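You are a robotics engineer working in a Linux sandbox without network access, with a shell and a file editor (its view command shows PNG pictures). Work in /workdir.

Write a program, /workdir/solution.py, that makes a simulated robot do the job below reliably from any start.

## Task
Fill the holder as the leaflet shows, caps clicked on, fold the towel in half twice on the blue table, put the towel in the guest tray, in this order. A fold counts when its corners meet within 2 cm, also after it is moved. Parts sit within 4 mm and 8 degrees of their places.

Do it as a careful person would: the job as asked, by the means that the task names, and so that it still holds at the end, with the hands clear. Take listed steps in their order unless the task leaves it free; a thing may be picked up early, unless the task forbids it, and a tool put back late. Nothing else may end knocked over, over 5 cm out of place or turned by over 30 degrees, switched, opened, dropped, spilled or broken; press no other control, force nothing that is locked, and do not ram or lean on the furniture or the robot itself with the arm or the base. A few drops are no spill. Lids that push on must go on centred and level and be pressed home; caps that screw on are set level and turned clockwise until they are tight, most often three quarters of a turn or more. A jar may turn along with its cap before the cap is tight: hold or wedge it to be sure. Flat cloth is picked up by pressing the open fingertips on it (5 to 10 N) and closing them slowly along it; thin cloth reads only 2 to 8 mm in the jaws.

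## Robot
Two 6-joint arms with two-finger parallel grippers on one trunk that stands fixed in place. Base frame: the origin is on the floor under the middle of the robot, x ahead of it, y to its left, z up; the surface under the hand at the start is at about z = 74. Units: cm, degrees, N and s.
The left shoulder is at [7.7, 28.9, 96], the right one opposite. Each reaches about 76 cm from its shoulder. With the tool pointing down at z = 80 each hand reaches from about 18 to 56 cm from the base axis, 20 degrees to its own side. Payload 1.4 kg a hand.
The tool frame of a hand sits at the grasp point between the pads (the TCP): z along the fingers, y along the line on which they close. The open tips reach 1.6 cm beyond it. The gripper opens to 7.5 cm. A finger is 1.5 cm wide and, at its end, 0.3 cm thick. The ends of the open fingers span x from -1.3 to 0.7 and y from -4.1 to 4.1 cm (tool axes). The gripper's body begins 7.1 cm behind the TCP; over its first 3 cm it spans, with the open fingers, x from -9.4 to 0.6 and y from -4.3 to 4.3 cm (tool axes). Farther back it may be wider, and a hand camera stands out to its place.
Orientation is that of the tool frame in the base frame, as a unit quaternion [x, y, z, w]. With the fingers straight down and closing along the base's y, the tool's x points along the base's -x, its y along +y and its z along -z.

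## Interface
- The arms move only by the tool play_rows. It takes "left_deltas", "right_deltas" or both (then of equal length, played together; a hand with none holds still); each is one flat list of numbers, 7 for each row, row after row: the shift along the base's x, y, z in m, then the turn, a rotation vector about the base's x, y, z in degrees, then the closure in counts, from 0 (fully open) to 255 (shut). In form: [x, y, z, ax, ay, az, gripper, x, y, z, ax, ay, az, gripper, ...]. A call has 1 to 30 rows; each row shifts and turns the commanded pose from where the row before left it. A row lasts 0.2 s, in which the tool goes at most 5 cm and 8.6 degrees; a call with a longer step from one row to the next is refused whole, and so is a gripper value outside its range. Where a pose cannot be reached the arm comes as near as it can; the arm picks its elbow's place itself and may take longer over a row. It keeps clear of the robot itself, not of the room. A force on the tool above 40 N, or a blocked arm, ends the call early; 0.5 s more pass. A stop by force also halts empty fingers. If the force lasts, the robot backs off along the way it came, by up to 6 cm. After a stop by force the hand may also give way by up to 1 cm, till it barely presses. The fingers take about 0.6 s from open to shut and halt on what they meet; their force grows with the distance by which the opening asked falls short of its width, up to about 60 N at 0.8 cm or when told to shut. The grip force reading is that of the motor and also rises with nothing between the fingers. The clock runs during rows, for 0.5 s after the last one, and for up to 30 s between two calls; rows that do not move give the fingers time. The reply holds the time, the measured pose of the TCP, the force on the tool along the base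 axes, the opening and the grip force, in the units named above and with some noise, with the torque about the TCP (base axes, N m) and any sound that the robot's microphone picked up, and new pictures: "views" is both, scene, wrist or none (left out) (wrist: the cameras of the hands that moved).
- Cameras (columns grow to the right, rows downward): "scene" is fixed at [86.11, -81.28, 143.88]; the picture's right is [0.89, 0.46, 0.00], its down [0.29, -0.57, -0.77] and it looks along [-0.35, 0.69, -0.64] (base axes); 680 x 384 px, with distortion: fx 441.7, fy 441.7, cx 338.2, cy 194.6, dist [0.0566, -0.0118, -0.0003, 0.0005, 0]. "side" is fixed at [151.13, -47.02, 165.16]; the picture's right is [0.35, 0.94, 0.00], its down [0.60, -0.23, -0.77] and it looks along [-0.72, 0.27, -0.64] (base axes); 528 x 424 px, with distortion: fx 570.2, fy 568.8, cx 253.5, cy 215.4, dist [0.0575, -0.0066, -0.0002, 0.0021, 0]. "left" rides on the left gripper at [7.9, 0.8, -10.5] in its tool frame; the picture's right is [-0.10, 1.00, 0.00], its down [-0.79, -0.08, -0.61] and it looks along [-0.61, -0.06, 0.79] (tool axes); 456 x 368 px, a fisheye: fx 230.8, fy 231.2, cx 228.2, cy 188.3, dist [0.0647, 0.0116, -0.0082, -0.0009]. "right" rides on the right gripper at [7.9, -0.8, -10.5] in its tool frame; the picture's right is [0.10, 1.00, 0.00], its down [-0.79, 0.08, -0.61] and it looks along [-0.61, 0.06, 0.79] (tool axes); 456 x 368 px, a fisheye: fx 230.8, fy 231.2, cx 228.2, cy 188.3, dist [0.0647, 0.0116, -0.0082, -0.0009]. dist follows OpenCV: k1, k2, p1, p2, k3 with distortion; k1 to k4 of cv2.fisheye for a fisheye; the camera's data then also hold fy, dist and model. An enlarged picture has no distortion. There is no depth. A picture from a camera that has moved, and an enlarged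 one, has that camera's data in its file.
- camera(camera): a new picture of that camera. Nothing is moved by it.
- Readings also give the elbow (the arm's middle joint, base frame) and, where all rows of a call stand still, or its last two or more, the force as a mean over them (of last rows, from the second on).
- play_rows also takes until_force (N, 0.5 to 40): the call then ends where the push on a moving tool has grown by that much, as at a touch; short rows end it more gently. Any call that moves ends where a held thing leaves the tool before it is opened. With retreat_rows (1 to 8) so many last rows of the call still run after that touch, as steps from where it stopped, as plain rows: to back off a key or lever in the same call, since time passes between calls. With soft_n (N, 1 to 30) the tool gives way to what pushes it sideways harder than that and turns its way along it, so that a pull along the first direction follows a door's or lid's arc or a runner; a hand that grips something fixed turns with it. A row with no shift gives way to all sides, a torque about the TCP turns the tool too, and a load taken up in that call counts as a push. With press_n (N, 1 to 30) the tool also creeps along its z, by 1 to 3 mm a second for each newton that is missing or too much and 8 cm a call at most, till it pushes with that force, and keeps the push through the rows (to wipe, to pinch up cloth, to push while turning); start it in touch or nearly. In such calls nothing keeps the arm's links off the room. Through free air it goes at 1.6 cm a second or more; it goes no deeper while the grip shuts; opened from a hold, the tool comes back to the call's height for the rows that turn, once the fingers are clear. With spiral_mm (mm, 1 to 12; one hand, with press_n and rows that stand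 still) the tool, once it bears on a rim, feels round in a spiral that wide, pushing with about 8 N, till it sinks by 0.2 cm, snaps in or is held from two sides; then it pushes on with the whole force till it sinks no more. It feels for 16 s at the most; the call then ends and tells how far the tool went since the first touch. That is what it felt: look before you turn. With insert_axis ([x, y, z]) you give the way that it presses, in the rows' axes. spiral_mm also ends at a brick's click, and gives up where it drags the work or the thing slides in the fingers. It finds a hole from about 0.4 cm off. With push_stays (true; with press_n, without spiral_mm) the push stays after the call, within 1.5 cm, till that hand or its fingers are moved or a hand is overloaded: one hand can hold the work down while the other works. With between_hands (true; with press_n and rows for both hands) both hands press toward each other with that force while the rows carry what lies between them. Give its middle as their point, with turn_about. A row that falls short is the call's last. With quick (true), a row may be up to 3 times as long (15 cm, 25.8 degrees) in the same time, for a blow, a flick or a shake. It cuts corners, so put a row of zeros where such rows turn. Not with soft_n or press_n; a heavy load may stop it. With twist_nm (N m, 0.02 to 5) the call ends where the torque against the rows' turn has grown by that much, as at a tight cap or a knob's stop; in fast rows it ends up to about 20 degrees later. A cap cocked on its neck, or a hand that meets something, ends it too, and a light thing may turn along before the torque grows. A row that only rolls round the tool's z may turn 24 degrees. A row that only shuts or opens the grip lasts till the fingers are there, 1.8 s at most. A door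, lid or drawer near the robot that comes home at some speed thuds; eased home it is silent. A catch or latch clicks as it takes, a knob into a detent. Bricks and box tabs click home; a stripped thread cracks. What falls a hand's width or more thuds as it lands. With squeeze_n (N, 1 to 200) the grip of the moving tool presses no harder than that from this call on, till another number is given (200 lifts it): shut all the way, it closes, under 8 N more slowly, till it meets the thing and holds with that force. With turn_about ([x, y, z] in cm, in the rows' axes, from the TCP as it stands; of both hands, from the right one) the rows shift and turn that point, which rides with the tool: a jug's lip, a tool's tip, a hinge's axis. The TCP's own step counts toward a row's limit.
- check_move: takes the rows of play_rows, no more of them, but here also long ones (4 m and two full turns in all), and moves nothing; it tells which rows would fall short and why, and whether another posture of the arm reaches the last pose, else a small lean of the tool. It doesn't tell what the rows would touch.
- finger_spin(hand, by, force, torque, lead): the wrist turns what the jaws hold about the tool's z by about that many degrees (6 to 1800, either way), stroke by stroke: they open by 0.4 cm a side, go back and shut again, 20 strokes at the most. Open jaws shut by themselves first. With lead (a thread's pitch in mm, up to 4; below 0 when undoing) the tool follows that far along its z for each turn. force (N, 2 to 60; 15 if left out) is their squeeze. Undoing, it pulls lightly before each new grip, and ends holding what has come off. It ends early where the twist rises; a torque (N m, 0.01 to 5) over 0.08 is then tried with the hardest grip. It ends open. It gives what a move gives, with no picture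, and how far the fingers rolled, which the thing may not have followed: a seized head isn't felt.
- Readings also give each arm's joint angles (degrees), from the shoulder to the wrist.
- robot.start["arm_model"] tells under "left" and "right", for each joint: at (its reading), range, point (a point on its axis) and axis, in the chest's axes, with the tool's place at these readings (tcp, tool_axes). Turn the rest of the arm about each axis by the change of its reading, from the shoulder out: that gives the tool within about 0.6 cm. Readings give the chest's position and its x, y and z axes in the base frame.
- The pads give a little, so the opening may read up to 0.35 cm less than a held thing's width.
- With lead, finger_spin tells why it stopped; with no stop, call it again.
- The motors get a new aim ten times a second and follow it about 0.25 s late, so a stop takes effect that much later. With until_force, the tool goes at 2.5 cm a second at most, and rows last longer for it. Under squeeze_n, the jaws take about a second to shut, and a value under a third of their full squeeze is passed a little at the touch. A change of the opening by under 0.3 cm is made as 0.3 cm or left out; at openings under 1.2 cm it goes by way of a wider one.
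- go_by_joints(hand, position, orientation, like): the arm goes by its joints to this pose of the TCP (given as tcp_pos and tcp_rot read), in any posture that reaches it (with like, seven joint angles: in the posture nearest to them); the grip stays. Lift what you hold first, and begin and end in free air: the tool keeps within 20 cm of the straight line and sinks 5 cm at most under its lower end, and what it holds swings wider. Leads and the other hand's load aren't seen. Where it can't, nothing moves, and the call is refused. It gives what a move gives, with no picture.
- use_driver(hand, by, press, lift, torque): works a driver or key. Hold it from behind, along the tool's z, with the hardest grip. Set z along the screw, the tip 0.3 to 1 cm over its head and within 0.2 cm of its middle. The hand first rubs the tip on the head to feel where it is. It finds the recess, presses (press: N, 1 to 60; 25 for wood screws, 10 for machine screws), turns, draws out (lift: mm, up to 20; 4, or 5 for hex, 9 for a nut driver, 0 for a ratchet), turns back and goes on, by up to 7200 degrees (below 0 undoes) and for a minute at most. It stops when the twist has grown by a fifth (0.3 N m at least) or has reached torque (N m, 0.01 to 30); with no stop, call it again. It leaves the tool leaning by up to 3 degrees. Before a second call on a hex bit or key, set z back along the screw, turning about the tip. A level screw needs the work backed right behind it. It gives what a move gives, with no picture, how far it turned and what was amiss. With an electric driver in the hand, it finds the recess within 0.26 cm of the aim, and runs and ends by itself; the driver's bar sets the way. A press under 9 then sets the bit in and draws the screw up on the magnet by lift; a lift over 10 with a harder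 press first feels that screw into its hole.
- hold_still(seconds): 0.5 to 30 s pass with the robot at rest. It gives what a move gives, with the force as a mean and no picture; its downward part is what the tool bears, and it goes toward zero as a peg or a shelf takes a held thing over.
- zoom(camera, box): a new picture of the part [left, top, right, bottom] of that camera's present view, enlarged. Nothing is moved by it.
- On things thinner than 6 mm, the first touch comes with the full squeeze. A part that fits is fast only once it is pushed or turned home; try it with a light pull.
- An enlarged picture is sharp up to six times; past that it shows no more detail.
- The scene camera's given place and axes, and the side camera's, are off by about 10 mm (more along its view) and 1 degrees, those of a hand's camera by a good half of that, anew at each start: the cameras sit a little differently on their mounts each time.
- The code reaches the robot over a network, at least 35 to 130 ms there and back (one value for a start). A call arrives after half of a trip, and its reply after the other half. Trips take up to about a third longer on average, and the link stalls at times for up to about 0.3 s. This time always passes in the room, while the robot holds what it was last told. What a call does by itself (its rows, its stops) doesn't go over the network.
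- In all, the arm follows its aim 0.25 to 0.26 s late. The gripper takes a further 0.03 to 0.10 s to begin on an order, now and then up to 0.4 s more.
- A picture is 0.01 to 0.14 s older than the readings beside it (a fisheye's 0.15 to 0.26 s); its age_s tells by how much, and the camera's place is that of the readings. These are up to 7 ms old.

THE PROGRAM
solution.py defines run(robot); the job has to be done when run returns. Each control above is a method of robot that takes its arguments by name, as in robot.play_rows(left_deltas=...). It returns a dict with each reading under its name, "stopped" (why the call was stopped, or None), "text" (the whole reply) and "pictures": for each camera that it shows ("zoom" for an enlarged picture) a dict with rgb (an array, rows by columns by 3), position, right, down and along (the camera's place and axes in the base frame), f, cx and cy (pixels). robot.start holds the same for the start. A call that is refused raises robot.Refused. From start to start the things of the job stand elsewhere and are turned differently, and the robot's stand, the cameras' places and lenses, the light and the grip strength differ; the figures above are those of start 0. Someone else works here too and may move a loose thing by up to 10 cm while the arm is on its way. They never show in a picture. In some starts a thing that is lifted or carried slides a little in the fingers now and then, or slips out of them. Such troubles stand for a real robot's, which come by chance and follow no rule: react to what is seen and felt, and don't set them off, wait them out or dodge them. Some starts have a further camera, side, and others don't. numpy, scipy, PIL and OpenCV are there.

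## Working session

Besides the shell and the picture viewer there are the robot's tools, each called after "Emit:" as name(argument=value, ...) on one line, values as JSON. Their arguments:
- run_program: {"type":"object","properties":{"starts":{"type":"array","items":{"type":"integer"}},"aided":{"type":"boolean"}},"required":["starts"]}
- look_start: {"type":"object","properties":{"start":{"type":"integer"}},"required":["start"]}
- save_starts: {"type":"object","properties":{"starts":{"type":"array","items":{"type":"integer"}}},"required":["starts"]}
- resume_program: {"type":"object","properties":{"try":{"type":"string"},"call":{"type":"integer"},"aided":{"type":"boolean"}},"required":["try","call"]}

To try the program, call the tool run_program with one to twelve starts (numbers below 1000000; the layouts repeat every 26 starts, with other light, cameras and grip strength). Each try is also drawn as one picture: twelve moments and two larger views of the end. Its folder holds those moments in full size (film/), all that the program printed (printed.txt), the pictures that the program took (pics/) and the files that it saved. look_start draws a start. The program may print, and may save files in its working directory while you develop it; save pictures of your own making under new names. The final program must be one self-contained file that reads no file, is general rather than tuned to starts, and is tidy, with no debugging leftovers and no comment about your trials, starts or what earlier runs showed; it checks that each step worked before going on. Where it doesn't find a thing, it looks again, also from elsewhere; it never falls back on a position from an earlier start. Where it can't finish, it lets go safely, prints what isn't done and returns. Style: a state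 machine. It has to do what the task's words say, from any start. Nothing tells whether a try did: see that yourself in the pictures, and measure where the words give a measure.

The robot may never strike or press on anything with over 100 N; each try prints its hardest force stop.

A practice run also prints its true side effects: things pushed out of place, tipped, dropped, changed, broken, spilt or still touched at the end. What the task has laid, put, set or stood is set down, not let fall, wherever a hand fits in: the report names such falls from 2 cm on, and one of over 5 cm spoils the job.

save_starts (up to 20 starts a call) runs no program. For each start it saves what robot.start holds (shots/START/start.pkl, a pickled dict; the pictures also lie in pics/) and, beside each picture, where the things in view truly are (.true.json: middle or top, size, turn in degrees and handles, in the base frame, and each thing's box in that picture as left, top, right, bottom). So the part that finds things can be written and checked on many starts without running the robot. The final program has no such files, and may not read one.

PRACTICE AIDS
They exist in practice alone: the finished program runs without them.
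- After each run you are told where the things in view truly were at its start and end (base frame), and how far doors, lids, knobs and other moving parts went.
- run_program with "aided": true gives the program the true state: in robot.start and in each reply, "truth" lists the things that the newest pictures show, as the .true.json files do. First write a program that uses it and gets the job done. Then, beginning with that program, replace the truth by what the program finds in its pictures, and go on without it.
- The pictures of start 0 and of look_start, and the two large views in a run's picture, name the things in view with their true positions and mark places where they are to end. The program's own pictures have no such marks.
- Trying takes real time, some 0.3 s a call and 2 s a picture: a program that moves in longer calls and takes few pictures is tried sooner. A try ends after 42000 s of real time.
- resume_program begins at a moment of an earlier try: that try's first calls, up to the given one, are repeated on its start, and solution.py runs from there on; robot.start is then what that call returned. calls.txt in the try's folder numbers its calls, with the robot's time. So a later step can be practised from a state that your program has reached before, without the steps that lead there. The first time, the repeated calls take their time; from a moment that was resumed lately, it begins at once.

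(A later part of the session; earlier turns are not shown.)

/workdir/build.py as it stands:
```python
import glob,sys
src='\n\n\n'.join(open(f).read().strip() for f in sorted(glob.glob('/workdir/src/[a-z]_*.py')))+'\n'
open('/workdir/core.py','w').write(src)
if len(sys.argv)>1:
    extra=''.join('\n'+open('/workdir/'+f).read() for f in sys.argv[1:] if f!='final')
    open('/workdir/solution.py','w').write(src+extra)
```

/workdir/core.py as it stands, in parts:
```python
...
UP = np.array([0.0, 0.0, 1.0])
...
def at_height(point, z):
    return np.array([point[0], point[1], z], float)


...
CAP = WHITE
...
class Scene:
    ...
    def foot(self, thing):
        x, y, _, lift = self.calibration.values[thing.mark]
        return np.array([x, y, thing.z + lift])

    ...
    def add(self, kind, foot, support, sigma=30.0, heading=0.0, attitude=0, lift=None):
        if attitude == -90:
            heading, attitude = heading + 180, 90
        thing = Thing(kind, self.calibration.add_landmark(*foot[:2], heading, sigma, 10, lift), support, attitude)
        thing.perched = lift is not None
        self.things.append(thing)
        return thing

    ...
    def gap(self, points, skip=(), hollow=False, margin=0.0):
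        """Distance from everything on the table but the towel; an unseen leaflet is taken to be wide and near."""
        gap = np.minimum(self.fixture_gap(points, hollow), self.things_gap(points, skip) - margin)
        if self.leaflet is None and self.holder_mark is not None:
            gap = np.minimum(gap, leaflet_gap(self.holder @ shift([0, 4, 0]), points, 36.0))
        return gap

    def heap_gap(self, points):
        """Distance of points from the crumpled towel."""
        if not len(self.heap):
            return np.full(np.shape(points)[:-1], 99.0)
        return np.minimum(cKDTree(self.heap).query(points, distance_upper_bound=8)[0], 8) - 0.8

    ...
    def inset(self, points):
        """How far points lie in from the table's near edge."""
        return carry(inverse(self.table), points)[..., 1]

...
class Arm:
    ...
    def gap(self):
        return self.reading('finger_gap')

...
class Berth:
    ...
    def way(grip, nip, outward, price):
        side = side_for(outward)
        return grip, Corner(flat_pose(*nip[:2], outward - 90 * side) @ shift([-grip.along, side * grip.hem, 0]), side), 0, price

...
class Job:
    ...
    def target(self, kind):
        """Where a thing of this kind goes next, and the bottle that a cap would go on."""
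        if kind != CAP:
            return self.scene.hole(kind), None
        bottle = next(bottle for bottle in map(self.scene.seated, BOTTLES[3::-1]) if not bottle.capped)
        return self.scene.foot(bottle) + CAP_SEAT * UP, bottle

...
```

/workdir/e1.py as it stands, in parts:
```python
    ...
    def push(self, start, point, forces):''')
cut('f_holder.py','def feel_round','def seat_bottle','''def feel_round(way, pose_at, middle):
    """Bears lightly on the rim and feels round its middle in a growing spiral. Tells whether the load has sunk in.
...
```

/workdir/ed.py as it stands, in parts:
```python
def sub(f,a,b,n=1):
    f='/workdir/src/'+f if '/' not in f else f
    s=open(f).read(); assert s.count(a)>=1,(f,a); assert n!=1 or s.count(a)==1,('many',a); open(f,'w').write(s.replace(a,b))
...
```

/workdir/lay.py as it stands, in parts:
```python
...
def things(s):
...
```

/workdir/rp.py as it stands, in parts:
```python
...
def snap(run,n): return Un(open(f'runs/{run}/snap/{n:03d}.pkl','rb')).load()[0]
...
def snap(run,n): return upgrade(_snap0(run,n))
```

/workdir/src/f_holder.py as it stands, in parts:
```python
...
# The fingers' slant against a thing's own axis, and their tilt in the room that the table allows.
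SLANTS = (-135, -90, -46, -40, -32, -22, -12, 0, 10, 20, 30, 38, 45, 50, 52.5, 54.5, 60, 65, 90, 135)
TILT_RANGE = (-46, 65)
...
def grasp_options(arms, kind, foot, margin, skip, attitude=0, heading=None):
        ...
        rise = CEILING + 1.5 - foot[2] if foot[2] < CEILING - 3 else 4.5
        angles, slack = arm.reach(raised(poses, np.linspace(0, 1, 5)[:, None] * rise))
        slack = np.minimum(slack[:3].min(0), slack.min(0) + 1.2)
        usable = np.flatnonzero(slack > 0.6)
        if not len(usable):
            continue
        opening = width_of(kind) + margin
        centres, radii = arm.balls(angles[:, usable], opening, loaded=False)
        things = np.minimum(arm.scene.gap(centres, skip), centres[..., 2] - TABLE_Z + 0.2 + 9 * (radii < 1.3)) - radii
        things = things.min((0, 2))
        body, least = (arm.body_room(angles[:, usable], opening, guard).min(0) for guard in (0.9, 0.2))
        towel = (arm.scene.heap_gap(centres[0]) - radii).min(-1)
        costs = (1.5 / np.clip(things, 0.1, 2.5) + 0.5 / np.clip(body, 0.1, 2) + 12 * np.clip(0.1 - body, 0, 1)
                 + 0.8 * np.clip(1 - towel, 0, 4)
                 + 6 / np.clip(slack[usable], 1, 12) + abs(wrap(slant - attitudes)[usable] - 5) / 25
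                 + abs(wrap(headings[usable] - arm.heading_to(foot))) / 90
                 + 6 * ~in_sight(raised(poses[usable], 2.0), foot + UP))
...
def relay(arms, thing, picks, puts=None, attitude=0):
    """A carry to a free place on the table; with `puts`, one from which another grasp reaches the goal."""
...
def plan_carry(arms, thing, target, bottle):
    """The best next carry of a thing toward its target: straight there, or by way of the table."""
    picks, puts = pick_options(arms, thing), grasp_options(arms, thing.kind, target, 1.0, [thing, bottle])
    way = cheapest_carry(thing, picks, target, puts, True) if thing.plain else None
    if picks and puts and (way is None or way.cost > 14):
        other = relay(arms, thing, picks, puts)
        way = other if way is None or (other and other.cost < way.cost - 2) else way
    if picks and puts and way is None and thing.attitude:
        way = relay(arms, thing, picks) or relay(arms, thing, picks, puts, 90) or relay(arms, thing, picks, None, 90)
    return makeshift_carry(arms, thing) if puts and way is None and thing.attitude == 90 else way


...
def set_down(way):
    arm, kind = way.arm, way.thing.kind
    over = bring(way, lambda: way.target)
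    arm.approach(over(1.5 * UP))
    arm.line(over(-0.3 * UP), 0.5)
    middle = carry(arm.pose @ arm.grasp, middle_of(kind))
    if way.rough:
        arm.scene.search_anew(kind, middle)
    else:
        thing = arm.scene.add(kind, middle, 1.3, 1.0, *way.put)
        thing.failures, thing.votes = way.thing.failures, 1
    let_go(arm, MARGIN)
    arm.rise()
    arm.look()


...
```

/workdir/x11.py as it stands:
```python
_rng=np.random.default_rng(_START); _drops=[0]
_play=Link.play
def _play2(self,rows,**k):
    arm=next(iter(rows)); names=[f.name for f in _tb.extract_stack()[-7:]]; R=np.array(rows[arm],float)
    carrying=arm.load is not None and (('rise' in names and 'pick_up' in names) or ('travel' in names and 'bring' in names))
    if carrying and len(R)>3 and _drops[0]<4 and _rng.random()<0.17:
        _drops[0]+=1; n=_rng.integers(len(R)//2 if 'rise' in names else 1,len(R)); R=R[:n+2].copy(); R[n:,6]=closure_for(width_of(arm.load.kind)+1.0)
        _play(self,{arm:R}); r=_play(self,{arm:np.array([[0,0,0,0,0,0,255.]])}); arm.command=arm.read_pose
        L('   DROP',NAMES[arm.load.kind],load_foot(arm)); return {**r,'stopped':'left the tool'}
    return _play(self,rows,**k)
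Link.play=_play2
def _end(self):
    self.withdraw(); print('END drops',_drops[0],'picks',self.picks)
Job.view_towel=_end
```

```bash
cd /workdir; cat src/e_arm.py; cat lw
```

```text
# ---------------------------------------------------------------------------------------------
# Arms: shapes, routes and moves in true (calibrated) poses
# ---------------------------------------------------------------------------------------------

FULL_OPENING = 7.5
CEILING = TABLE_Z + 8.8
ROW_UNITS = np.array([100, 100, 100, 1, 1, 1])
# Degrees by which each joint's command must turn to take up the play that friction leaves.
PLAY = np.array([0.35, 0.7, 0.7, 0.7, 0.6, 0.6])
FELL_SHORT = re.compile(r'(left|right) hand out of reach\D*(\d+).*?short by ([\d.]+) cm and ([\d.]+) degrees')


def hand_balls(opening, side):
    """Balls (x, y, z, radius in tool axes) that fill the fingers, the gripper's body and the camera."""
    balls = [(8.6, 0.75 * side, -12, 1.6)] + [(x, 0, -12.2, 0.8) for x in (0, 2, 4, 6)]
    balls += [(-4.4, 0, z, 3.0) for z in (-11, -14, -17)]
    balls += [(x, y, -7.9, 1.4) for x in (-8.4, -5.8, -3.2, -0.7) for y in (-2.8, 0, 2.8)]
    for z, back in ((1.3, -0.5), (0.4, -1.4), (-0.7, -2.3), (-2, -3.2), (-3.6, -4.6), (-5.4, -8.6)):
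        radius = max(0.3, 0.17 + 0.13 * (1.6 - z))
        for x in np.linspace(0.65 - radius, back + radius, int((0.65 - back) / 1.6) + 2):
            balls += [(x, sign * (opening / 2 + radius), z, radius) for sign in (-1, 1)]
    return np.array(balls, float)


def closure_for(opening):
    return 255 * (1 - opening / FULL_OPENING)


def eased(count):
    """Shares of a way for so many rows, gentle at both ends."""
    share = np.arange(count + 1) / count
    return share + 0.6 * share * (1 - share) * (2 * share - 1)


class Link:
    """The connection to the robot, with its newest readings."""

    def __init__(self, robot):
        self.robot = robot
        self.readings = dict(robot.start)
        self.fixed_cameras = [camera for camera in ('side', 'scene') if camera in robot.start['pictures']]
        self.snaps = 0

    def call(self, control, **arguments):
        try:
            reply = getattr(self.robot, control)(**arguments)
        except self.robot.Refused as refusal:
            raise Trouble(f'{control} was refused: {refusal}') from refusal
        self.readings.update(reply)
        self.snaps += 'snap' in str(reply.get('heard'))
        return reply

    def picture(self, camera):
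        return self.call('camera', camera=camera)['pictures'][camera]

    def play(self, rows, **options):
        """Plays rows for one arm or both, and goes on after one that falls a little short. Gives the last reply."""
        start = shortfall = 0
        while True:
            parts = {arm: np.array(part[start:start + 30], float) for arm, part in rows.items()}
            deltas = {f'{arm.hand}_deltas': part.ravel().tolist() for arm, part in parts.items()}
            reply = self.call('play_rows', **deltas, **options)
            short = {hand: (int(row), float(cm) + float(degrees) / 8)
                     for hand, row, cm, degrees in FELL_SHORT.findall(reply['text'])}
            played = min([30] + [row for row, _ in short.values()])
            for arm, part in parts.items():
                arm.follow(part[:played], reply['stopped'] or '', short.get(arm.hand, (0, 0))[1])
            start, shortfall = start + played, shortfall + sum(amount for _, amount in short.values())
            if shortfall > 3 and not reply['stopped']:
                return {**reply, 'stopped': 'the way is out of reach'}
            if reply['stopped'] or start >= max(map(len, rows.values())):
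                return reply


class Arm:
    def __init__(self, hand, link, scene):
        self.hand, self.link, self.scene = hand, link, scene
        self.calibration = scene.calibration
        self.linkage = self.calibration.linkages[hand]
        self.home = tool_pose([20, 50 * self.linkage.side, 100], 55 * self.linkage.side, 15)
        self.closure, self.misses = 0.0, 0
        self.drift = np.eye(4)
        self.command, self.lag, self.sense = self.read_pose, np.zeros(6), np.ones(6)
        self.load = self.grasp = self.other = None

    def reading(self, name):
        return self.link.readings[f'{self.hand}_{name}']

    @property
    def angles(self):
        return self.linkage.angles(self.reading('joint angles'))

    @property
    def gap(self):
        return self.reading('finger_gap')

    @property
    def has_load(self):
        """Whether the fingers are still held apart by what they have picked up."""
        return self.gap > width_of(self.load.kind) - 1.15

    @property
    def read_pose(self):
        pose = shift(self.reading('tcp_pos'))
        pose[:3, :3] = Rotation.from_quat(self.reading('tcp_rot')).as_matrix()
        return pose

    @property
    def pose(self):
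        """Where the tool truly is."""
        error = self.calibration.true_links(self.hand, self.angles)[6] @ inverse(self.linkage.tool(self.angles))
        return self.drift @ error @ self.read_pose

    def follow(self, rows, stopped, shortfall):
        """Keeps track of the commanded pose and closure through rows that have been played."""
        way = [self.command]
        for row in rows:
            way += [stepped(way[-1], row[:6] * ROW_UNITS * share) for share in (0.25, 0.5, 0.75, 1)]
        self.command, self.closure = way[-1], rows[-1, 6]
        step = difference(self.command, self.read_pose)
        pressing = norm(step[:3]) + norm(step[3:]) / 8 > shortfall + 1.2
        if "row's line" in stopped:
            self.command = min(way, key=lambda pose: norm(place(pose) - place(self.read_pose)))
        elif stopped or (shortfall and not pressing):
            self.command = self.read_pose

    def catch_up(self):
        """In free air the tool rests near its command; where it does not, the command was misjudged."""
        step = difference(self.command, self.read_pose)
        astray = norm(step[:3]) > 0.9 or norm(step[3:]) > 3
        if astray:
            self.command = self.read_pose
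        return astray

    def heading_to(self, point):
        return azimuth(point - self.linkage.base)

    def reach(self, poses):
        """Joint readings for true poses, and the slack that they leave."""
        return self.calibration.angles_for(self.hand, inverse(self.drift) @ poses)

    def balls(self, angles, opening, loaded=True, as_read=False):
        """Centres and radii of balls that fill the arm, the hand and its load."""
        links = self.linkage.links(angles) if as_read else self.drift @ self.calibration.true_links(self.hand, angles)
        parts = [(1, np.array([[0, 0, 17, 4.8], [0, 0, 26.4, 8]])), (2, grid([0, 8, 16, 24], [0], [5], [3.8])),
                 (3, np.array([[0, 0, 0, 4], [5, 0, -7.4, 3.2]])), (6, hand_balls(opening, self.linkage.side))]
        if loaded and self.load is not None:
            heights = (0.85,) if self.load.kind == CAP else (1.2, 3.5, 5.8)
            parts.append((6, np.c_[carry(self.grasp, np.outer(heights, UP)), np.full(len(heights), 1.7)]))
        centres = np.concatenate([carry(links[..., link, :, :], balls[:, :3]) for link, balls in parts], -2)
        return centres, np.concatenate([balls[:, 3] for _, balls in parts])

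    def body_room(self, angles, opening, guard=0.9):
        """Clearance from the robot's body, truly and as the robot's own guard reckons it."""
        centres, radii = self.balls(angles, opening)
        guarded = body_gap(self.balls(angles, opening, as_read=True)[0]) - guard
        between_fingers = body_gap(place(self.linkage.tool(angles))) - 1.2 - guard
        return np.minimum((np.minimum(body_gap(centres), guarded) - radii).min(-1), between_fingers)

    def room(self, angles):
        """Clearance in transit: above all loose things, and away from the leaflet and the robot."""
        centres, radii = self.balls(angles, self.gap)
        theirs, their_radii = self.other.balls(self.other.angles, self.other.gap)
        theirs, their_radii = theirs[their_radii > 1.3], their_radii[their_radii > 1.3]
        gap = np.minimum(centres[..., 2] - CEILING, self.scene.gap(centres, self.scene.things) - 1)
        gap = np.minimum(gap, (norm(centres[..., None, :] - theirs) - their_radii).min(-1) - 2)
        return np.minimum((gap - radii).min(-1), self.body_room(angles, self.gap))

    def route(self, goal):
        """Joint waypoints from here to the goal angles that keep clear of everything."""
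        start, shares = self.angles, np.linspace(0, 1, 13)[:, None]
        needed = min(0.8, *(self.room(np.array([start, goal])) - 0.4))
        if self.room(start + (goal - start) * shares).min() >= needed:
            return [start, goal]
        middle = self.calibration.true_links(self.hand, (start + goal) / 2)[6]
        heading, vias = self.heading_to(place(middle)), []
        for out, up, tilt in grid([0, -8, 8, -16, 16], [0, 4, 8, 14, 20], [0, 15, 35]):
            via, slack = self.reach(stepped(middle, np.r_[level(heading) * out + UP * up, level(heading - 90) * tilt]))
            if slack > 1:
                vias.append(via)
        for via in sorted(vias, key=lambda via: norm(via - start) + norm(via - goal)):
            if self.room(np.r_[start + (via - start) * shares, via + (goal - via) * shares]).min() >= needed:
                return [start, via, goal]
        raise Trouble(f'the {self.hand} arm has no free route')

    def rows(self, read_poses, opening=None):
        """Rows that lead through these poses (as read); the fingers go to the opening on the way."""
        steps = difference(read_poses[:-1], read_poses[1:]) / ROW_UNITS
        closure = self.closure if opening is None else closure_for(opening)
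        return np.c_[steps, np.full(len(steps), closure)]

    @staticmethod
    def row_count(read_poses, speed):
        """How many rows a finely sampled way needs at this speed (cm a row)."""
        steps = difference(read_poses[:-1], read_poses[1:])
        longest = np.maximum(norm(steps[:, :3]) / min(speed, 4.6), norm(steps[:, 3:]) / 8).max()
        return int(np.ceil(1.32 * longest * len(steps) + 1e-6))

    def play(self, rows, **options):
        """Plays rows; a stop that was not asked for is trouble."""
        reply = self.link.play({self: rows}, **options)
        stopped = reply['stopped'] or ''
        if stopped and ('left the tool' in stopped or 'until_force' not in options):
            raise Trouble(f'the {self.hand} arm stopped: {stopped}')
        return reply

    def travel(self, goal, opening=None):
        """Goes through free air to a pose above the loose things."""
        self.drift = np.eye(4)
        angles, slack = self.reach(goal)
        if slack < -1:
            raise Trouble(f'the {self.hand} arm cannot reach that pose')
        self.lag = np.zeros(6)
        self.catch_up()
        self.pass_through(np.array(self.route(angles)), opening)
        if self.catch_up():
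            self.line(goal)

    def pass_through(self, waypoints, opening):
        way = np.r_[0, np.cumsum(norm(np.diff(waypoints, axis=0)) + 1e-6)]
        ahead = difference(self.linkage.tool(waypoints[0]), self.command)

        def poses(shares):
            angles = np.stack([np.interp(shares * way[-1], way, joint) for joint in waypoints.T], -1)
            return np.array([stepped(pose, ahead * (1 - share)) for pose, share in zip(self.linkage.tool(angles), shares)])

        self.play(self.rows(poses(eased(self.row_count(poses(np.linspace(0, 1, 41)), 4.6))), opening))

    def aim_for(self, goal):
        """The joint angles to command for a true pose, given the lag that friction was seen to leave."""
        angles, slack = self.reach(goal)
        if np.min(slack) < -4:
            raise Trouble(f'the {self.hand} arm cannot reach that pose')
        return angles + self.lag

    def leg(self, start, end, speed):
        return between(start, end, eased(self.row_count(np.array([start, end]), speed)))[1:]

    def line_rows(self, goal, speed=2.5, opening=None):
        poses = self.leg(self.command, self.linkage.tool(self.aim_for(goal)), speed)
        return self.rows(np.concatenate([[self.command], poses]), opening)

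    def line(self, goal, speed=2.5, opening=None, **options):
        return self.play(self.line_rows(goal, speed, opening), **options)

    def pass_by(self, goals):
        """Goes through true poses that lie close together, one to a row."""
        return self.play(self.rows(np.concatenate([[self.command], self.linkage.tool(self.aim_for(np.array(goals)))])))

    def approach(self, goal, speed=2.0):
        """Comes down to a pose with each joint turning its usual way at the end, so that its lag repeats."""
        now, angles = self.linkage.solve(self.command)[0], self.aim_for(goal)
        if not self.lag.any():
            self.sense = np.sign(angles - self.aim_for(raised(goal, 1.0)))
            self.sense[[0, 4, 5]] = 1, -1, 1
        via, end = self.linkage.tool(np.array([angles - self.sense * np.maximum(self.sense * (angles - now), PLAY), angles]))
        self.play(self.rows(np.concatenate([[self.command], self.leg(self.command, via, 2), [via], self.leg(via, end, speed)])))
        if norm(self.miss(goal)) > 1.6:
            raise Trouble(f'something holds the {self.hand} arm back')
        self.lag = angles - self.reach(self.pose)[0]

    def miss(self, goal):
        return place(self.pose) - place(goal)

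    def bearing(self, goal, point, force):
        """The command at which the tool, in this true pose, bears down on one of its points with a force."""
        angles = self.aim_for(goal)
        return self.linkage.tool(angles + self.linkage.strain(angles, carry(self.linkage.tool(angles), point), -force * UP))

    def push(self, start, point, forces):
        """From the command `start`, at which it just touches, the tool bears down on a point with these forces."""
        angles = self.linkage.solve(start)[0]
        strain = self.linkage.strain(angles, carry(start @ inverse(self.pose), point), -UP)
        count = self.row_count(self.linkage.tool(angles + np.outer(np.linspace(*forces, 5), strain)), 1.2)
        poses = self.linkage.tool(angles + np.outer(np.linspace(*forces, count + 1), strain))
        return self.play(self.rows(np.concatenate([[self.command], poses[1:]])))

    def grip(self, opening, rows=1, **options):
        closures = np.linspace(self.closure, closure_for(opening), rows + 1)[1:]
        return self.play(np.c_[np.zeros((rows, 6)), closures], **options)

    def lifted(self, pose, opening, loaded=True):
        """The pose straight above this one at which hand and load are over the loose things."""
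        balls = hand_balls(opening, self.linkage.side)
        lowest = (carry(pose, balls[:, :3])[..., 2] - balls[:, 3]).min(-1)
        if loaded and self.load is not None:
            lowest = np.minimum(lowest, place(pose @ self.grasp)[..., 2] - 0.5)
        return raised(pose, np.maximum(CEILING + 1.0 - lowest, 0))

    def rise(self, speed=2.5):
        """Straight up out of the work, as far as needed and as far as the arm can; but first away from the robot's beam."""
        pose = self.pose
        way = between(pose, self.lifted(pose, self.gap), np.linspace(0, 1, 11))
        way = way[:max(1, np.argmin(np.r_[self.reach(way)[1] > -2, False]))]
        room = self.body_room(self.reach(way)[0], self.gap).min()
        if room < -0.4:
            way = shift((0.5 - room) * unit(place(pose) - place(pose).clip((0, -35, 0), (8, 35, 200)))) @ way
            self.line(way[0], speed)
        if norm(place(way[-1]) - place(pose)) > 0.5:
            self.line(way[-1], speed)

    @property
    def parked(self):
        return norm(self.miss(self.home)) < 4

    def park(self):
        if not self.parked:
            self.rise()
            self.travel(self.home)

    def look(self):
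        """Takes a picture with the hand's camera and lets the scene take it in."""
        calibration = self.calibration
        view = self.scene.view(self.hand, self.link.picture(self.hand), self.angles)
        self.drift = np.eye(4)
        if self.gap > FULL_OPENING - 0.05:
            calibration.add_fingertips(view, self.read_pose)
        covers = [] if self.load is None else hulls_of(view, shape_of(self.load.kind), self.pose @ self.grasp)
        view.seen = self.scene.observe(view, covers)
        calibration.aim(view)
        drift = twist(calibration.values[calibration.blocks[self.hand][calibration.DRIFT]])
        self.drift = view.pose @ drift @ inverse(view.pose)
        return view


def unknown_scene(link):
    """A scene of which nothing is known yet, and the two arms in it."""
    scene = Scene()
    left, right = arms = [Arm(hand, link, scene) for hand in HANDS]
    left.other, right.other = right, left
    return scene, arms


#!/bin/bash
# lw RUN from to [width]
awk -v a=$2 -v b=$3 '$1+0>=a && $1+0>0{p=1} $1+0>b{exit} p{print}' runs/$1/log.txt | grep -v "approach \[" | sed "s/{'squeeze_n.*1\]}//; s/{'press_n.*1\]}//; s/look_with_either>//; s/>pass_through//; s/the commanded.*//" | cut -c1-${4:-190}
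```

```bash
cd /workdir; grep -n -E "way |TROUBLE|DROP" runs/141_start401/log.txt | cut -c1-200
```

```text
35:   way talc left slant 50.0 [-76.55   0.  ] [-20.62   0.  ] cost 10.1 final True at [26.3  23.97 74.  ] to [67.31  6.93 74.8 ]
65:   way lotion left slant 38.0 [-15.61   0.  ] [-18.54   0.  ] cost 8.9 final True at [42.29 19.86 74.  ] to [63.36 10.77 74.8 ]
78:   DROP lotion [41.62 19.75 83.94]
79:   TROUBLE the left arm stopped: left the tool
92:   way body wash left slant 30.0 [32.45  0.  ] [-15.88   0.  ] cost 9.8 final True at [32.67 16.08 74.  ] to [59.5  14.78 74.8 ]
122:   way lotion left slant -46.0 [ 14.56 -90.  ] [-86.31   0.  ] cost 19.7 final False at [36.87 18.81 74.  ] to [36. 24. 74.]
147:   way lotion left slant 38.0 [-11.21   0.  ] [-33.61   0.  ] cost 9.3 final True at [36.17 24.02 74.  ] to [63.45 10.66 74.8 ]
177:   way hair oil left slant 20.0 [37.55  0.  ] [-27.92   0.  ] cost 7.8 final True at [30.52 48.85 74.  ] to [55.59 18.63 74.8 ]
207:   way shampoo left slant 10.0 [-0.09  0.  ] [-39.27   0.  ] cost 7.2 final True at [47.64 29.93 74.  ] to [51.56 22.56 74.8 ]
240:   way cap left slant 38.0 [7.49 0.  ] [-18.64   0.  ] cost 8.3 final True at [36.19 33.97 74.  ] to [63.39 10.64 81.  ]
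247:   TROUBLE the cap is not as it was seen before
251:   way cap left slant 38.0 [-38.97   0.  ] [-18.6   0. ] cost 8.3 final True at [33.83  7.49 74.  ] to [63.42 10.68 81.  ]
264:   DROP cap [33.69  7.62 84.1 ]
265:   TROUBLE the left arm stopped: left the tool
268:   way cap left slant 50.0 [-128.41    0.  ] [-18.58   0.  ] cost 11.3 final True at [21.64  8.93 74.  ] to [63.42 10.69 81.  ]
300:   way cap left slant -22.0 [-14.7   0. ] [-23.96   0.  ] cost 15.8 final False at [19.55 22.27 74.  ] to [33. 18. 74.]
317:   DROP cap [28.31 19.26 84.82]
318:   TROUBLE the left arm stopped: left the tool
321:   way cap left slant 30.0 [7.37 0.  ] [-16.09   0.  ] cost 7.9 final True at [44.14 34.93 74.  ] to [59.52 14.57 81.  ]
359:   way cap left slant 20.0 [-39.02   0.  ] [-12.95   0.  ] cost 7.0 final True at [33.75  7.52 74.  ] to [55.85 18.54 81.  ]
372:   DROP cap [33.78  7.51 84.22]
373:   TROUBLE the left arm stopped: left the tool
386:   way cap left slant 135.0 [ 33.81 180.  ] [74.74 90.  ] cost 22.7 final False at [29.05 18.66 74.  ] to [27. 42. 74.]
412:   way cap left slant 54.5 [74.74 90.  ] [-12.93   0.  ] cost 10.0 final True at [27.08 42.06 74.  ] to [55.84 18.56 81.  ]
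419:   TROUBLE the cap is not as it was seen before
423:   way cap right slant 135.0 [-46.34 180.  ] [66.37 90.  ] cost 22.9 final False at [30.59 10.37 74.  ] to [27. 18. 74.]
437:   TROUBLE the fingers closed to 0.0 cm on the cap
441:   way cap left slant 20.0 [60.15  0.  ] [-27.94   0.  ] cost 7.3 final True at [28.2  42.89 74.  ] to [55.83 18.56 81.  ]
475:   TROUBLE the left arm stopped: stopped in row 3 (left hand): the force on the tool passed its limit at 148 N (the readings are from after the stop); the commanded pose is now the measured one
494:   TROUBLE the cap does not snap onto the hair oil
511:   way cap left slant 20.0 [39.23  0.  ] [-12.73   0.  ] cost 6.9 final True at [39.05 56.98 74.  ] to [55.65 18.78 81.  ]
518:   TROUBLE the cap is not as it was seen before
```

```bash
cd /workdir; awk '$1+0>=386 && $1+0>0{p=1} $1+0>478{exit} p{print}' runs/141_start401/log.txt | sed "s/look_with_either>//; s/>pass_through//; s/the commanded.*//" | cut -c1-175 | sed -n '1,130p'
```

```text
(no output)
```

```bash
cd /workdir; sed -n '386,478p' runs/141_start401/log.txt | sed "s/look_with_either>//; s/>pass_through//; s/the commanded.*//" | cut -c1-165
```

```text
   way cap left slant 135.0 [ 33.81 180.  ] [74.74 90.  ] cost 22.7 final False at [29.05 18.66 74.  ] to [27. 42. 74.]
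== pick call 248 real 459
249 t371 travel>_play2 11  l [29.49 18.93 85.91] F[-1.  -0.1  0.9] gap 4.9/0.2 
250 camera left _look2>look>picture
251 t374 pick_up>approach>_play2 8  l [29.32 18.81 77.56] F[-0.4 -0.1  0. ] gap 4.9/0.1 
      approach [-0.18 -0.1  -0.12 -0.03  0.05 -0.21]
252 camera left _look2>look>picture
253 t376 pick_up>approach>_play2 5  l [29.62 18.89 76.56] F[-1.3 -1.6  3.1] gap 4.9/0.1 
      approach [ 0.18  0.01  0.88 -0.13  0.53  0.22]
254 camera left _look2>look>picture
255 t377 pick_up>line>_play2 1  l [29.56 18.78 76.52] F[ 1.3  0.2 12.1] gap 4.9/0.2 
256 t378 pick_up>grip>_play2 1 {'squeeze_n': 45} l [29.58 18.79 76.56] F[3.7 1.2 7.4] gap 2.31/41.7 
257 t380 rise>line>_play2 6  l [29.51 18.88 85.04] F[-0.1 -0.5 -1.4] gap 2.31/41.7 
258 camera left _look2>look>picture
      check_load [-0.38  0.    1.3 ] foot [29.05 18.65 84.14] [('bottle cap', [29.2, 18.3, 83.2], 180)]
== put call 258 real 478
259 t385 travel>_play2 21  l [26.72 40.02 85.6 ] F[ 0.3  0.  -0.3] gap 2.31/41.5 
260 camera left _look2>look>picture
      check_load [-0.38  0.    1.3 ] foot [26.63 41.05 84.47] [('bottle cap', [27.3, 41.8, 84.2], 91)]
261 t388 set_down>approach>_play2 8  l [26.81 40.11 77.66] F[-1.4  0.2  0.9] gap 2.31/41.9 
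      approach [ 0.01 -0.   -0.14  0.03 -0.05  0.25]
262 t389 set_down>line>_play2 5  l [26.84 40.15 76.46] F[-4.4 -5.  10.3] gap 2.31/41.9 
263 t390 let_go>grip>_play2 1  l [26.85 40.11 76.13] F[-0.4  0.5  1.8] gap 4.9/0.0 
264 t392 rise>line>_play2 6  l [26.53 40.18 85.64] F[ 0.6  0.2 -0.9] gap 4.9/0.1 
265 camera left _look2>look>picture
== choose call 265 real 493
   way cap left slant 54.5 [74.74 90.  ] [-12.93   0.  ] cost 10.0 final True at [27.08 42.06 74.  ] to [55.84 18.56 81.  ]
== pick call 265 real 506
266 t409 travel>_play2 19  l [27.17 43.31 84.76] F[-0.5 -0.5 -0.1] gap 4.9/0.0 
267 camera left _look2>look>picture
268 t411 pick_up>approach>_play2 6  l [27.2  43.42 79.14] F[-0.3  0.4  0.7] gap 4.9/0.0 
      approach [-0.08  0.01  0.    0.25 -0.22 -0.15]
269 camera left _look2>look>picture
   TROUBLE the cap is not as it was seen before
== recover call 269 real 518
270 t412 rise>line>_play2 4  l [27.13 43.29 84.6 ] F[-0.7  0.8 -0.1] gap 4.9/0.0 
== choose call 270 real 519
   way cap right slant 135.0 [-46.34 180.  ] [66.37 90.  ] cost 22.9 final False at [30.59 10.37 74.  ] to [27. 18. 74.]
== pick call 270 real 531
271 t426 travel>_play2 10  l [ 20.05  50.81 100.09] F[ 0.4  0.3 -0.2] gap 4.9/0.0 
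272 t432 travel>_play2 25  r [31.06 10.15 87.2 ] F[-1.6 -0.7  0.5] gap 4.9/0.1 
273 camera right _look2>look>picture
274 t434 pick_up>approach>_play2 7  r [30.93 10.17 79.05] F[-2.3 -0.8  0.3] gap 4.9/0.0 
      approach [-0.06  0.08  0.2  -0.19  0.23 -0.27]
275 camera right _look2>look>picture
276 t437 pick_up>approach>_play2 6  r [31.51 10.37 78.03] F[ 0.1 -0.1  2.3] gap 4.9/0.0 
      approach [ 0.39  0.31  1.13  1.38 -1.09  0.32]
277 camera right _look2>look>picture
278 t438 pick_up>line>_play2 1  r [31.5  10.55 77.94] F[-0.9 -1.3  7. ] gap 4.9/0.1 
279 t439 pick_up>grip>_play2 1 {'squeeze_n': 45} r [31.99 10.96 77.98] F[0.3 0.2 6.4] gap 0.0/41.0 
280 t440 pick_up>grip>_play2 1  r [31.43 10.53 77.99] F[-1.7 -1.9  7.3] gap 4.93/0.0 
   TROUBLE the fingers closed to 0.0 cm on the cap
== recover call 280 real 576
281 t442 rise>line>_play2 6  r [31.23 10.14 85.85] F[ 0.2  0.1 -1. ] gap 4.93/0.1 
== choose call 281 real 580
   way cap left slant 20.0 [60.15  0.  ] [-27.94   0.  ] cost 7.3 final True at [28.2  42.89 74.  ] to [55.83 18.56 81.  ]
== pick call 281 real 581
282 t443 rise>line>_play2 1  r [30.94  9.99 85.94] F[ 0.2 -0.3  0.2] gap 4.93/0.0 
283 t449 travel>_play2 25  r [ 20.59 -50.96 100.85] F[-0.5 -0.3  0. ] gap 4.93/0.1 
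284 t451 travel>_play2 6  l [28.18 43.02 85.76] F[0.5 0.  0.7] gap 4.9/0.1 
285 camera left _look2>look>picture
286 t453 pick_up>approach>_play2 7  l [28.23 42.12 78.3 ] F[-0.7  0.3  0.8] gap 4.9/0.0 
      approach [-0.13 -0.1  -0.1  -0.07  0.08 -0.23]
287 camera left _look2>look>picture
288 t454 pick_up>approach>_play2 5  l [28.44 42.46 76.43] F[ 0.1 -0.7  0.8] gap 4.9/0.0 
      approach [ 0.13  0.12 -0.01 -0.01 -0.35 -0.09]
289 camera left _look2>look>picture
290 t456 pick_up>grip>_play2 1 {'squeeze_n': 45} l [28.43 42.33 76.36] F[-2.6 -0.5 -0.5] gap 2.38/42.2 
291 t458 rise>line>_play2 6  l [28.19 42.25 86.51] F[0.5 0.5 0. ] gap 2.38/41.7 
292 camera left _look2>look>picture
      check_load [ 0.59 -0.    2.68] foot [27.98 42.11 83.46] [('bottle cap', [27.8, 41.0, 85.4], 90)]
== put call 292 real 595
293 t462 travel>_play2 15  l [55.91 18.39 87.75] F[-1.   1.1  0.8] gap 2.38/42.3 
294 camera left _look2>look>picture
      check_load [ 0.59 -0.    2.68] foot [55.99 18.73 84.55] [('bottle cap', [55.2, 19.2, 86.5], 90)]
295 t463 fit_in>approach>_play2 4  l [55.4  18.18 86.34] F[-0.9  1.7  0.3] gap 2.38/41.8 
      approach [-0.13 -0.12 -0.35 -0.06  0.33 -0.09]
296 camera left _look2>look>picture
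297 t465 fit_in>approach>_play2 5  l [55.6  18.3  85.98] F[-3.1  0.9 -0.6] gap 2.38/42.5 
      approach [ 0.06 -0.09  0.18  0.28 -0.25  0.09]
298 t467 feel_round>line>_play2 7  l [55.58 18.44 84.4 ] F[0.5 0.2 1.6] gap 2.38/41.8 
299 t468 fit_in>line>_play2 1  l [55.69 18.48 84.43] F[-1.6  0.3 -0.9] gap 2.38/41.8 
300 t470 press_cap>push>_play2 6  l [55.54 18.39 84.18] F[ 2.5  0.1 11.7] gap 2.38/42.0 
301 t471 press_cap>push>_play2 3  l [55.42 18.52 84.01] F[ 1.   0.  13.4] gap 2.35/41.6 
302 t472 press_cap>push>_play2 3  l [55.27 18.47 83.78] F[ 0.1 -0.8 18.3] gap 2.35/41.4 
303 t473 press_cap>push>_play2 3  l [55.01 18.49 83.49] F[ 1.1 -0.4 22.3] gap 2.35/41.2 
304 t474 press_cap>push>_play2 3  l [54.73 18.4  82.91] F[ 1.  -0.7 25.8] gap 2.35/41.4 
305 t476 press_cap>push>_play2 3  l [53.55 18.8  82.7 ] F[ 2.  -0.5 32. ] gap 2.38/41.8 
306 t476 press_cap>push>_play2 23  l [49.06 19.92 78.14] F[ 0.2 -0.7  0.8] gap 2.35/42.0 stopped in row 3 (left hand): the force on the tool passed its limit at 148
   TROUBLE the left arm stopped: stopped in row 3 (left hand): the force on the tool passed its limit at 148 N (the readings are from after the stop); 
== recover call 306 real 624
307 t478 rise>line>_play2 5  l [48.17 20.24 86.07] F[-0.5 -1.1 -0.6] gap 2.35/41.7 
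== replan call 307 real 627
```

```bash
cd /workdir; cat q46.py; grep -n "def doubt" -A14 src/c_calibration.py; cat ed.py
```

```text
from rp import *
import time,collections
rng=np.random.default_rng(int(sys.argv[1])); R=collections.Counter(); t0=time.time()
runs=sorted(glob.glob('runs/114_*'))+sorted(glob.glob('runs/141_*'))+sorted(glob.glob('runs/093_*'))
while time.time()-t0<70:
    run=runs[rng.integers(len(runs))][5:]
    if not os.path.exists(f'runs/{run}/log.txt'): continue
    P=[int(l.split()[3]) for l in open(f'runs/{run}/log.txt') if l.startswith('== pick')]
    try: j=snap(run,P[rng.integers(len(P))])
    except Exception: continue
    sc,t=j.scene,j.way.thing
    if t.attitude or t not in sc.things: continue
    p=sc.foot(t)+(rng.random()<.5)*rng.random()*(at_height(j.way.target,74)-sc.foot(t))+np.r_[rng.normal(0,4,2),0]
    if sc.gap(p+UP,[t])<(1.5 if t.kind==CAP else 2.8) or sc.inset(p)<0: R['blocked']+=1; continue
    if sc.heap_gap((p+UP)[None])[0]<.5: R['heap',t.kind==CAP]+=1; continue
    sc.things.remove(t); t=sc.add(t.kind,p,3,0.1,rng.uniform(0,360),90); t.votes=1
    ok=bool(pick_options(j.arms,t)); R[t.kind==CAP,ok]+=1
    if not ok:
        h=sc.heading(t); loose=[x for x in sc.things if not x.seated]; same=[x for x in loose if (x.kind==CAP)==(t.kind==CAP)]
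        G=lambda m,skip,k=0:bool(grasp_options(j.arms,t.kind,p,m,skip,90,h+k))
        sk=(15,30) if t.kind!=CAP else (15,30,50,70,90)
        why=('later' if G(2.4,same) else 'narrow' if G(1.2,same) else 'skew' if any(G(2.4+min(k,30)/20*(t.kind!=CAP),same,k*s) for k in sk for s in(1,-1)) else 'caps' if G(2.4,loose) else 'stuck')
        R['cap' if t.kind==CAP else 'bot',why]+=1
        a=min(j.arms,key=lambda a:norm((p-a.linkage.base)[:2]))
        if why=='stuck': print('c' if t.kind==CAP else 'b','r%.0f'%norm((p-a.linkage.base)[:2]),'a%.0f'%abs(wrap(2*(sc.heading(t)-a.heading_to(p)))/2),'g%.1f'%sc.gap(p+UP,loose),'x%.0f'%p[0],end='; ')
print(R)
142:    def doubt(self, view, mark, offset):
143-        """Covariance of a landmark's point across the line of sight of this picture."""
144-        lines, slopes, _ = self.sight_lines(view.camera, [view.shot], mark[None], np.array([offset], float))
145-        across = np.eye(3) - np.outer(unit(lines[0]), unit(lines[0]))
146-        return across @ slopes[0] @ self.covariance @ slopes[0].T @ across
147-
148-    def tip_misses(self, hand, mount):
149-        local = carry(inverse(self.mounts[hand] @ twist(mount)), FINGERTIPS)
150-        return (unit(local) - self.tips[hand]).ravel() / 0.002
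151-
152-    def solve(self, rounds=2):
153-        for remaining in range(rounds, 0, -1):
154-            normal, pull = np.diag(self.sigmas ** -2), (self.means - self.values) / self.sigmas ** 2
155-            for camera in self.shots:
156-                seen = [bearing[1:] for bearing in self.bearings if bearing[0] == camera]
def sub(f,a,b,n=1):
    f='/workdir/src/'+f if '/' not in f else f
    s=open(f).read(); assert s.count(a)>=1,(f,a); assert n!=1 or s.count(a)==1,('many',a); open(f,'w').write(s.replace(a,b))
def cut(f,start,end,new):
    """replace from the text start up to (not including) the text end"""
    f='/workdir/src/'+f
    s=open(f).read(); i=s.index(start); j=len(s) if end is None else s.index(end,i+1); open(f,'w').write(s[:i]+new+s[j:])
```

```bash
cd /workdir; cat > q50.py <<'E'
from rp import *
import time,collections
rng=np.random.default_rng(int(sys.argv[1])); R=collections.Counter(); t0=time.time(); n=0
runs=sorted(glob.glob('runs/114_*'))+sorted(glob.glob('runs/141_*'))+sorted(glob.glob('runs/093_*'))
while n<int(sys.argv[2]):
    run=runs[rng.integers(len(runs))][5:]
    if not os.path.exists(f'runs/{run}/log.txt'): continue
    P=[int(l.split()[3]) for l in open(f'runs/{run}/log.txt') if l.startswith('== pick')]
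    try: j=snap(run,P[rng.integers(len(P))])
    except Exception: continue
    sc,t=j.scene,j.way.thing
    if t.attitude or t not in sc.things: continue
    p=sc.foot(t)+(rng.random()<.5)*rng.random()*(at_height(j.way.target,74)-sc.foot(t))+np.r_[rng.normal(0,4,2),0]
    if sc.gap(p+UP,[t])<(1.5 if t.kind==CAP else 2.8) or sc.inset(p)<0 or sc.heap_gap((p+UP)[None])[0]<.5: continue
    att=180 if t.kind==CAP and rng.random()<.5 else 90
    sc.things.remove(t); t=sc.add(t.kind,p,3,0.1,rng.uniform(0,360),att); t.votes=1; n+=1
    seq=[]
    for k in range(4):
        w=plan_carry(j.arms,t,*j.target(t.kind))
        if not w: seq.append('X'); break
        seq.append('%g%s'%(w.slant,'r'*w.rough))
        if w.final: break
        sc.things.remove(t); t=sc.add(t.kind,w.target,3,0.1,*w.put); t.votes=1
    R['cap' if t.kind==CAP else 'bot',att,len(seq),seq[-1]=='X']+=1
    print('c' if t.kind==CAP else 'b',att,'>'.join(seq),end='; ')
print(); print(sorted(R.items()),time.time()-t0)
E
python build.py; python q50.py 1 36 > /tmp/a.txt &
sleep 5
python - <<'E'
import sys; sys.path.insert(0,'/workdir')
from ed import *
sub('f_holder.py',"SLANTS = (-135, -90,","SLANTS = (-135, -128, -90,")
sub('f_holder.py',"65, 90, 135)","65, 90, 142)")
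sub('f_holder.py',"(-135, -128, -90,","(-128, -90,")
sub('f_holder.py',"9 * (radii < 1.3)","9 * (radii < 1)")
sub('f_holder.py',"arm.scene.add(kind, middle, 1.3, 1.0, *way.put)","arm.scene.add(kind, middle, 1.3, 0.55 if kind == CAP else 1.0, *way.put)")
E
python build.py; python q50.py 1 36; wait; cat /tmp/a.txt
```

```text
b 90 -40>45; c 90 -90r>60; b 90 90>65; c 90 -46; b 90 -46>50; b 90 60; c 90 65; b 90 54.5; c 180 -128>65; b 90 -46; c 180 -128>60; b 90 -90>90>65; c 90 -46; b 90 -128>-90>-90>-90; b 90 -46>30; b 90 -46>50; b 90 -90>90>65; c 180 142>65; b 90 -40>45; b 90 -46; c 90 -128r>60; b 90 -40>38; c 180 142>65; c 90 X; b 90 -40>60; b 90 142>65; b 90 142r>60; c 90 -128>65; b 90 -46>30; b 90 -40>52.5; b 90 65; b 90 -40>38; b 90 90>65; b 90 60; b 90 -46>30; c 180 142>65; 
[(('bot', 90, 1, False), 6), (('bot', 90, 2, False), 15), (('bot', 90, 3, False), 2), (('bot', 90, 4, False), 1), (('cap', 90, 1, False), 3), (('cap', 90, 1, True), 1), (('cap', 90, 2, False), 3), (('cap', 180, 2, False), 5)] 187.58559036254883
b 90 -46>45; c 90 -90r>54.5; b 90 90>65; c 90 -46; b 90 -46>50; b 90 60; c 90 65; b 90 52.5; c 180 135>60; b 90 -46; c 180 135>60; b 90 -90>90>65; c 90 -46; b 90 -135>-90>-90>-90; b 90 -46>30; b 90 -46>50; b 90 -90>60; c 180 135>65; b 90 -46>45; b 90 -46; c 90 -135r>54.5; b 90 -40>38; c 180 135>65; c 90 X; b 90 -46>60; b 90 135>65; b 90 135>65; c 90 -90>54.5; b 90 -46>30; b 90 -46>52.5; b 90 65; b 90 -40>38; b 90 90>65; b 90 60; b 90 -46>30; c 180 135>65; 
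[(('bot', 90, 1, False), 6), (('bot', 90, 2, False), 16), (('bot', 90, 3, False), 1), (('bot', 90, 4, False), 1), (('cap', 90, 1, False), 3), (('cap', 90, 1, True), 1), (('cap', 90, 2, False), 3), (('cap', 180, 2, False), 5)] 186.69864773750305
```

```bash
cd /workdir; python - <<'E'
import sys; sys.path.insert(0,'/workdir')
from ed import *
sub('f_holder.py',"""        way = relay(arms, thing, picks) or relay(arms, thing, picks, puts, 90) or relay(arms, thing, picks, None, 90)
""","""        upright = {(arm, slant): (12, None) for arm in arms for slant in SLANTS if abs(slant) < 90} | puts
        way = relay(arms, thing, picks) or relay(arms, thing, picks, upright, 90) or relay(arms, thing, picks, None, 90)
""")
E
python build.py; sed -e 's/^    seq=\[\]/    seq=[]\n    if n not in (12,14,17): continue/' q50.py > q51.py; python q51.py 1 18; python build.py dev.py x11.py
```

```text
b 90 -90>90>65; b 90 -128>-90>-90>-90; b 90 -90>90>65; 
[(('bot', 90, 3, False), 2), (('bot', 90, 4, False), 1)] 74.0770902633667
```

```bash
cd /workdir; sed -e 's/^    seq=\[\]/    seq=[]\n    if n not in (14,): continue/' -e 's/^        if w.final: break/        print(run,t.kind,sc.foot(t),sc.heading(t),[(a.hand,s,round(v[0],1)) for (a,s),v in pick_options(j.arms,t).items()],w.target,w.put,w.cost,[(a.hand[0],s) for a,s in grasp_options(j.arms,t.kind,j.target(t.kind)[0],1.0,[t])])/' q50.py > q51.py; python q51.py 1 14
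```

```text
141_start405 3 [44.55 31.3  74.  ] 282.63070533490526 [('left', 142.0, 9.4), ('left', -128.0, 7.0)] [24. 51. 74.] [154.4 -90. ] 23.748821286941705 [('l', 30.0), ('l', 65.0), ('l', 50.0), ('l', 54.5), ('l', 52.5), ('l', 60.0), ('l', 38.0), ('l', 45.0), ('r', 50.0), ('r', 54.5), ('r', 60.0), ('r', 65.0), ('r', 52.5), ('r', 45.0)]
141_start405 3 [24. 51. 74.] 334.3987053549955 [('left', -128.0, 7.0), ('left', 142.0, 6.2), ('left', -90.0, 4.2)] [24. 51. 74.] [154.4 -90. ] 18.1053305847255 [('l', 30.0), ('l', 65.0), ('l', 50.0), ('l', 54.5), ('l', 52.5), ('l', 60.0), ('l', 38.0), ('l', 45.0), ('r', 50.0), ('r', 54.5), ('r', 60.0), ('r', 65.0), ('r', 52.5), ('r', 45.0)]
141_start405 3 [24. 51. 74.] 334.3987053549955 [('left', -128.0, 7.0), ('left', 142.0, 6.2), ('left', -90.0, 4.2)] [24. 51. 74.] [154.4 -90. ] 18.1053305847255 [('l', 30.0), ('l', 65.0), ('l', 50.0), ('l', 54.5), ('l', 52.5), ('l', 60.0), ('l', 38.0), ('l', 45.0), ('r', 50.0), ('r', 54.5), ('r', 60.0), ('r', 65.0), ('r', 52.5), ('r', 45.0)]
141_start405 3 [24. 51. 74.] 334.3987053549955 [('left', -128.0, 7.0), ('left', 142.0, 6.2), ('left', -90.0, 4.2)] [24. 51. 74.] [154.4 -90. ] 18.1053305847255 [('l', 30.0), ('l', 65.0), ('l', 50.0), ('l', 54.5), ('l', 52.5), ('l', 60.0), ('l', 38.0), ('l', 45.0), ('r', 50.0), ('r', 54.5), ('r', 60.0), ('r', 65.0), ('r', 52.5), ('r', 45.0)]
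b 90 -128>-90>-90>-90; 
[(('bot', 90, 4, False), 1)] 40.89162850379944
```

```bash
cd /workdir; python - <<'E'
import sys; sys.path.insert(0,'/workdir')
from ed import *
sub('f_holder.py',"""        upright = {(arm, slant): (12, None) for arm in arms for slant in SLANTS if abs(slant) < 90} | puts
        way = relay(arms, thing, picks) or relay(arms, thing, picks, upright, 90) or relay(arms, thing, picks, None, 90)
""","""        onward = {(arm, slant): (12 + 8 * (slant >= 90) + 24 * (slant <= -90), None) for arm in arms for slant in SLANTS}
        way = relay(arms, thing, picks) or relay(arms, thing, picks, onward | puts, 90)
""")
sub('f_holder.py','''    """The best next carry of a thing toward its target: straight there, or by way of the table."""
''','''    """The best next carry of a thing toward its target: straight there, or by way of the table.

    A fallen thing that cannot be stood up is laid down so that the next grasp comes nearer to that.
    """
''')
E
python build.py; python q51.py 1 14 | cut -c1-260
```

```text
141_start405 3 [44.55 31.3  74.  ] 282.63070533490526 [('left', 142.0, 9.4), ('left', -128.0, 7.0)] [24. 51. 74.] [154.4 -90. ] 23.748821286941705 [('l', 30.0), ('l', 65.0), ('l', 50.0), ('l', 54.5), ('l', 52.5), ('l', 60.0), ('l', 38.0), ('l', 45.0), ('r', 50
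141_start405 3 [24. 51. 74.] 334.3987053549955 [('left', -128.0, 7.0), ('left', 142.0, 6.2), ('left', -90.0, 4.2)] [24. 51. 74.] [154.4 -90. ] 18.1053305847255 [('l', 30.0), ('l', 65.0), ('l', 50.0), ('l', 54.5), ('l', 52.5), ('l', 60.0), ('l', 38.0), ('l', 45
141_start405 3 [24. 51. 74.] 334.3987053549955 [('left', -128.0, 7.0), ('left', 142.0, 6.2), ('left', -90.0, 4.2)] [24. 51. 74.] [154.4 -90. ] 18.1053305847255 [('l', 30.0), ('l', 65.0), ('l', 50.0), ('l', 54.5), ('l', 52.5), ('l', 60.0), ('l', 38.0), ('l', 45
141_start405 3 [24. 51. 74.] 334.3987053549955 [('left', -128.0, 7.0), ('left', 142.0, 6.2), ('left', -90.0, 4.2)] [24. 51. 74.] [154.4 -90. ] 18.1053305847255 [('l', 30.0), ('l', 65.0), ('l', 50.0), ('l', 54.5), ('l', 52.5), ('l', 60.0), ('l', 38.0), ('l', 45
b 90 -128>-90>-90>-90; 
[(('bot', 90, 4, False), 1)] 41.00448489189148
```

```bash
cd /workdir; grep -n "onward" core.py src/f_holder.py; head -20 rp.py
```

```text
core.py:1806:            onward = cheapest_carry(thing, there, None, puts) if puts else way
core.py:1807:            if way and onward and (best is None or way.cost + onward.cost < best.cost):
core.py:1808:                way.cost += onward.cost
core.py:1837:        onward = {(arm, slant): (12 + 8 * (slant >= 90) + 24 * (slant <= -90), None) for arm in arms for slant in SLANTS}
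core.py:1838:        way = relay(arms, thing, picks) or relay(arms, thing, picks, onward | puts, 90)
src/f_holder.py:164:            onward = cheapest_carry(thing, there, None, puts) if puts else way
src/f_holder.py:165:            if way and onward and (best is None or way.cost + onward.cost < best.cost):
src/f_holder.py:166:                way.cost += onward.cost
src/f_holder.py:195:        onward = {(arm, slant): (12 + 8 * (slant >= 90) + 24 * (slant <= -90), None) for arm in arms for slant in SLANTS}
src/f_holder.py:196:        way = relay(arms, thing, picks) or relay(arms, thing, picks, onward | puts, 90)
"""offline replay helpers"""
import pickle,glob,os,sys
import core
from core import *
import lay
np.set_printoptions(precision=2,suppress=True,linewidth=200,legacy='1.25')
class Un(pickle.Unpickler):
    def find_class(self,m,n): return getattr(core,n) if hasattr(core,n) and 'numpy' not in m and m!='builtins' else super().find_class(m,n)
def snap(run,n): return Un(open(f'runs/{run}/snap/{n:03d}.pkl','rb')).load()[0]
def calls(run):
    C=pickle.load(open(f'runs/{run}/calls.pkl','rb'))
    n0=int(open(f'runs/{run}/log.txt').read().split('call ')[1].split()[0])
    return {n0+i+1:c for i,c in enumerate(C)}
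def picture(run,C,n):
    (cam,p),=C[n][2]['pictures'].items(); p=dict(p); p['rgb']=cv2.imread(f'runs/{run}/my/{n:03d}_{cam}.png')[...,::-1].copy(); return cam,p
def start(run):
    f=f'runs/{run}/start.pkl'
    return pickle.load(open(f,'rb')) if os.path.exists(f) else lay.start(int(run.split('start')[1]))
class Fake:
    class Refused(Exception): pass
```

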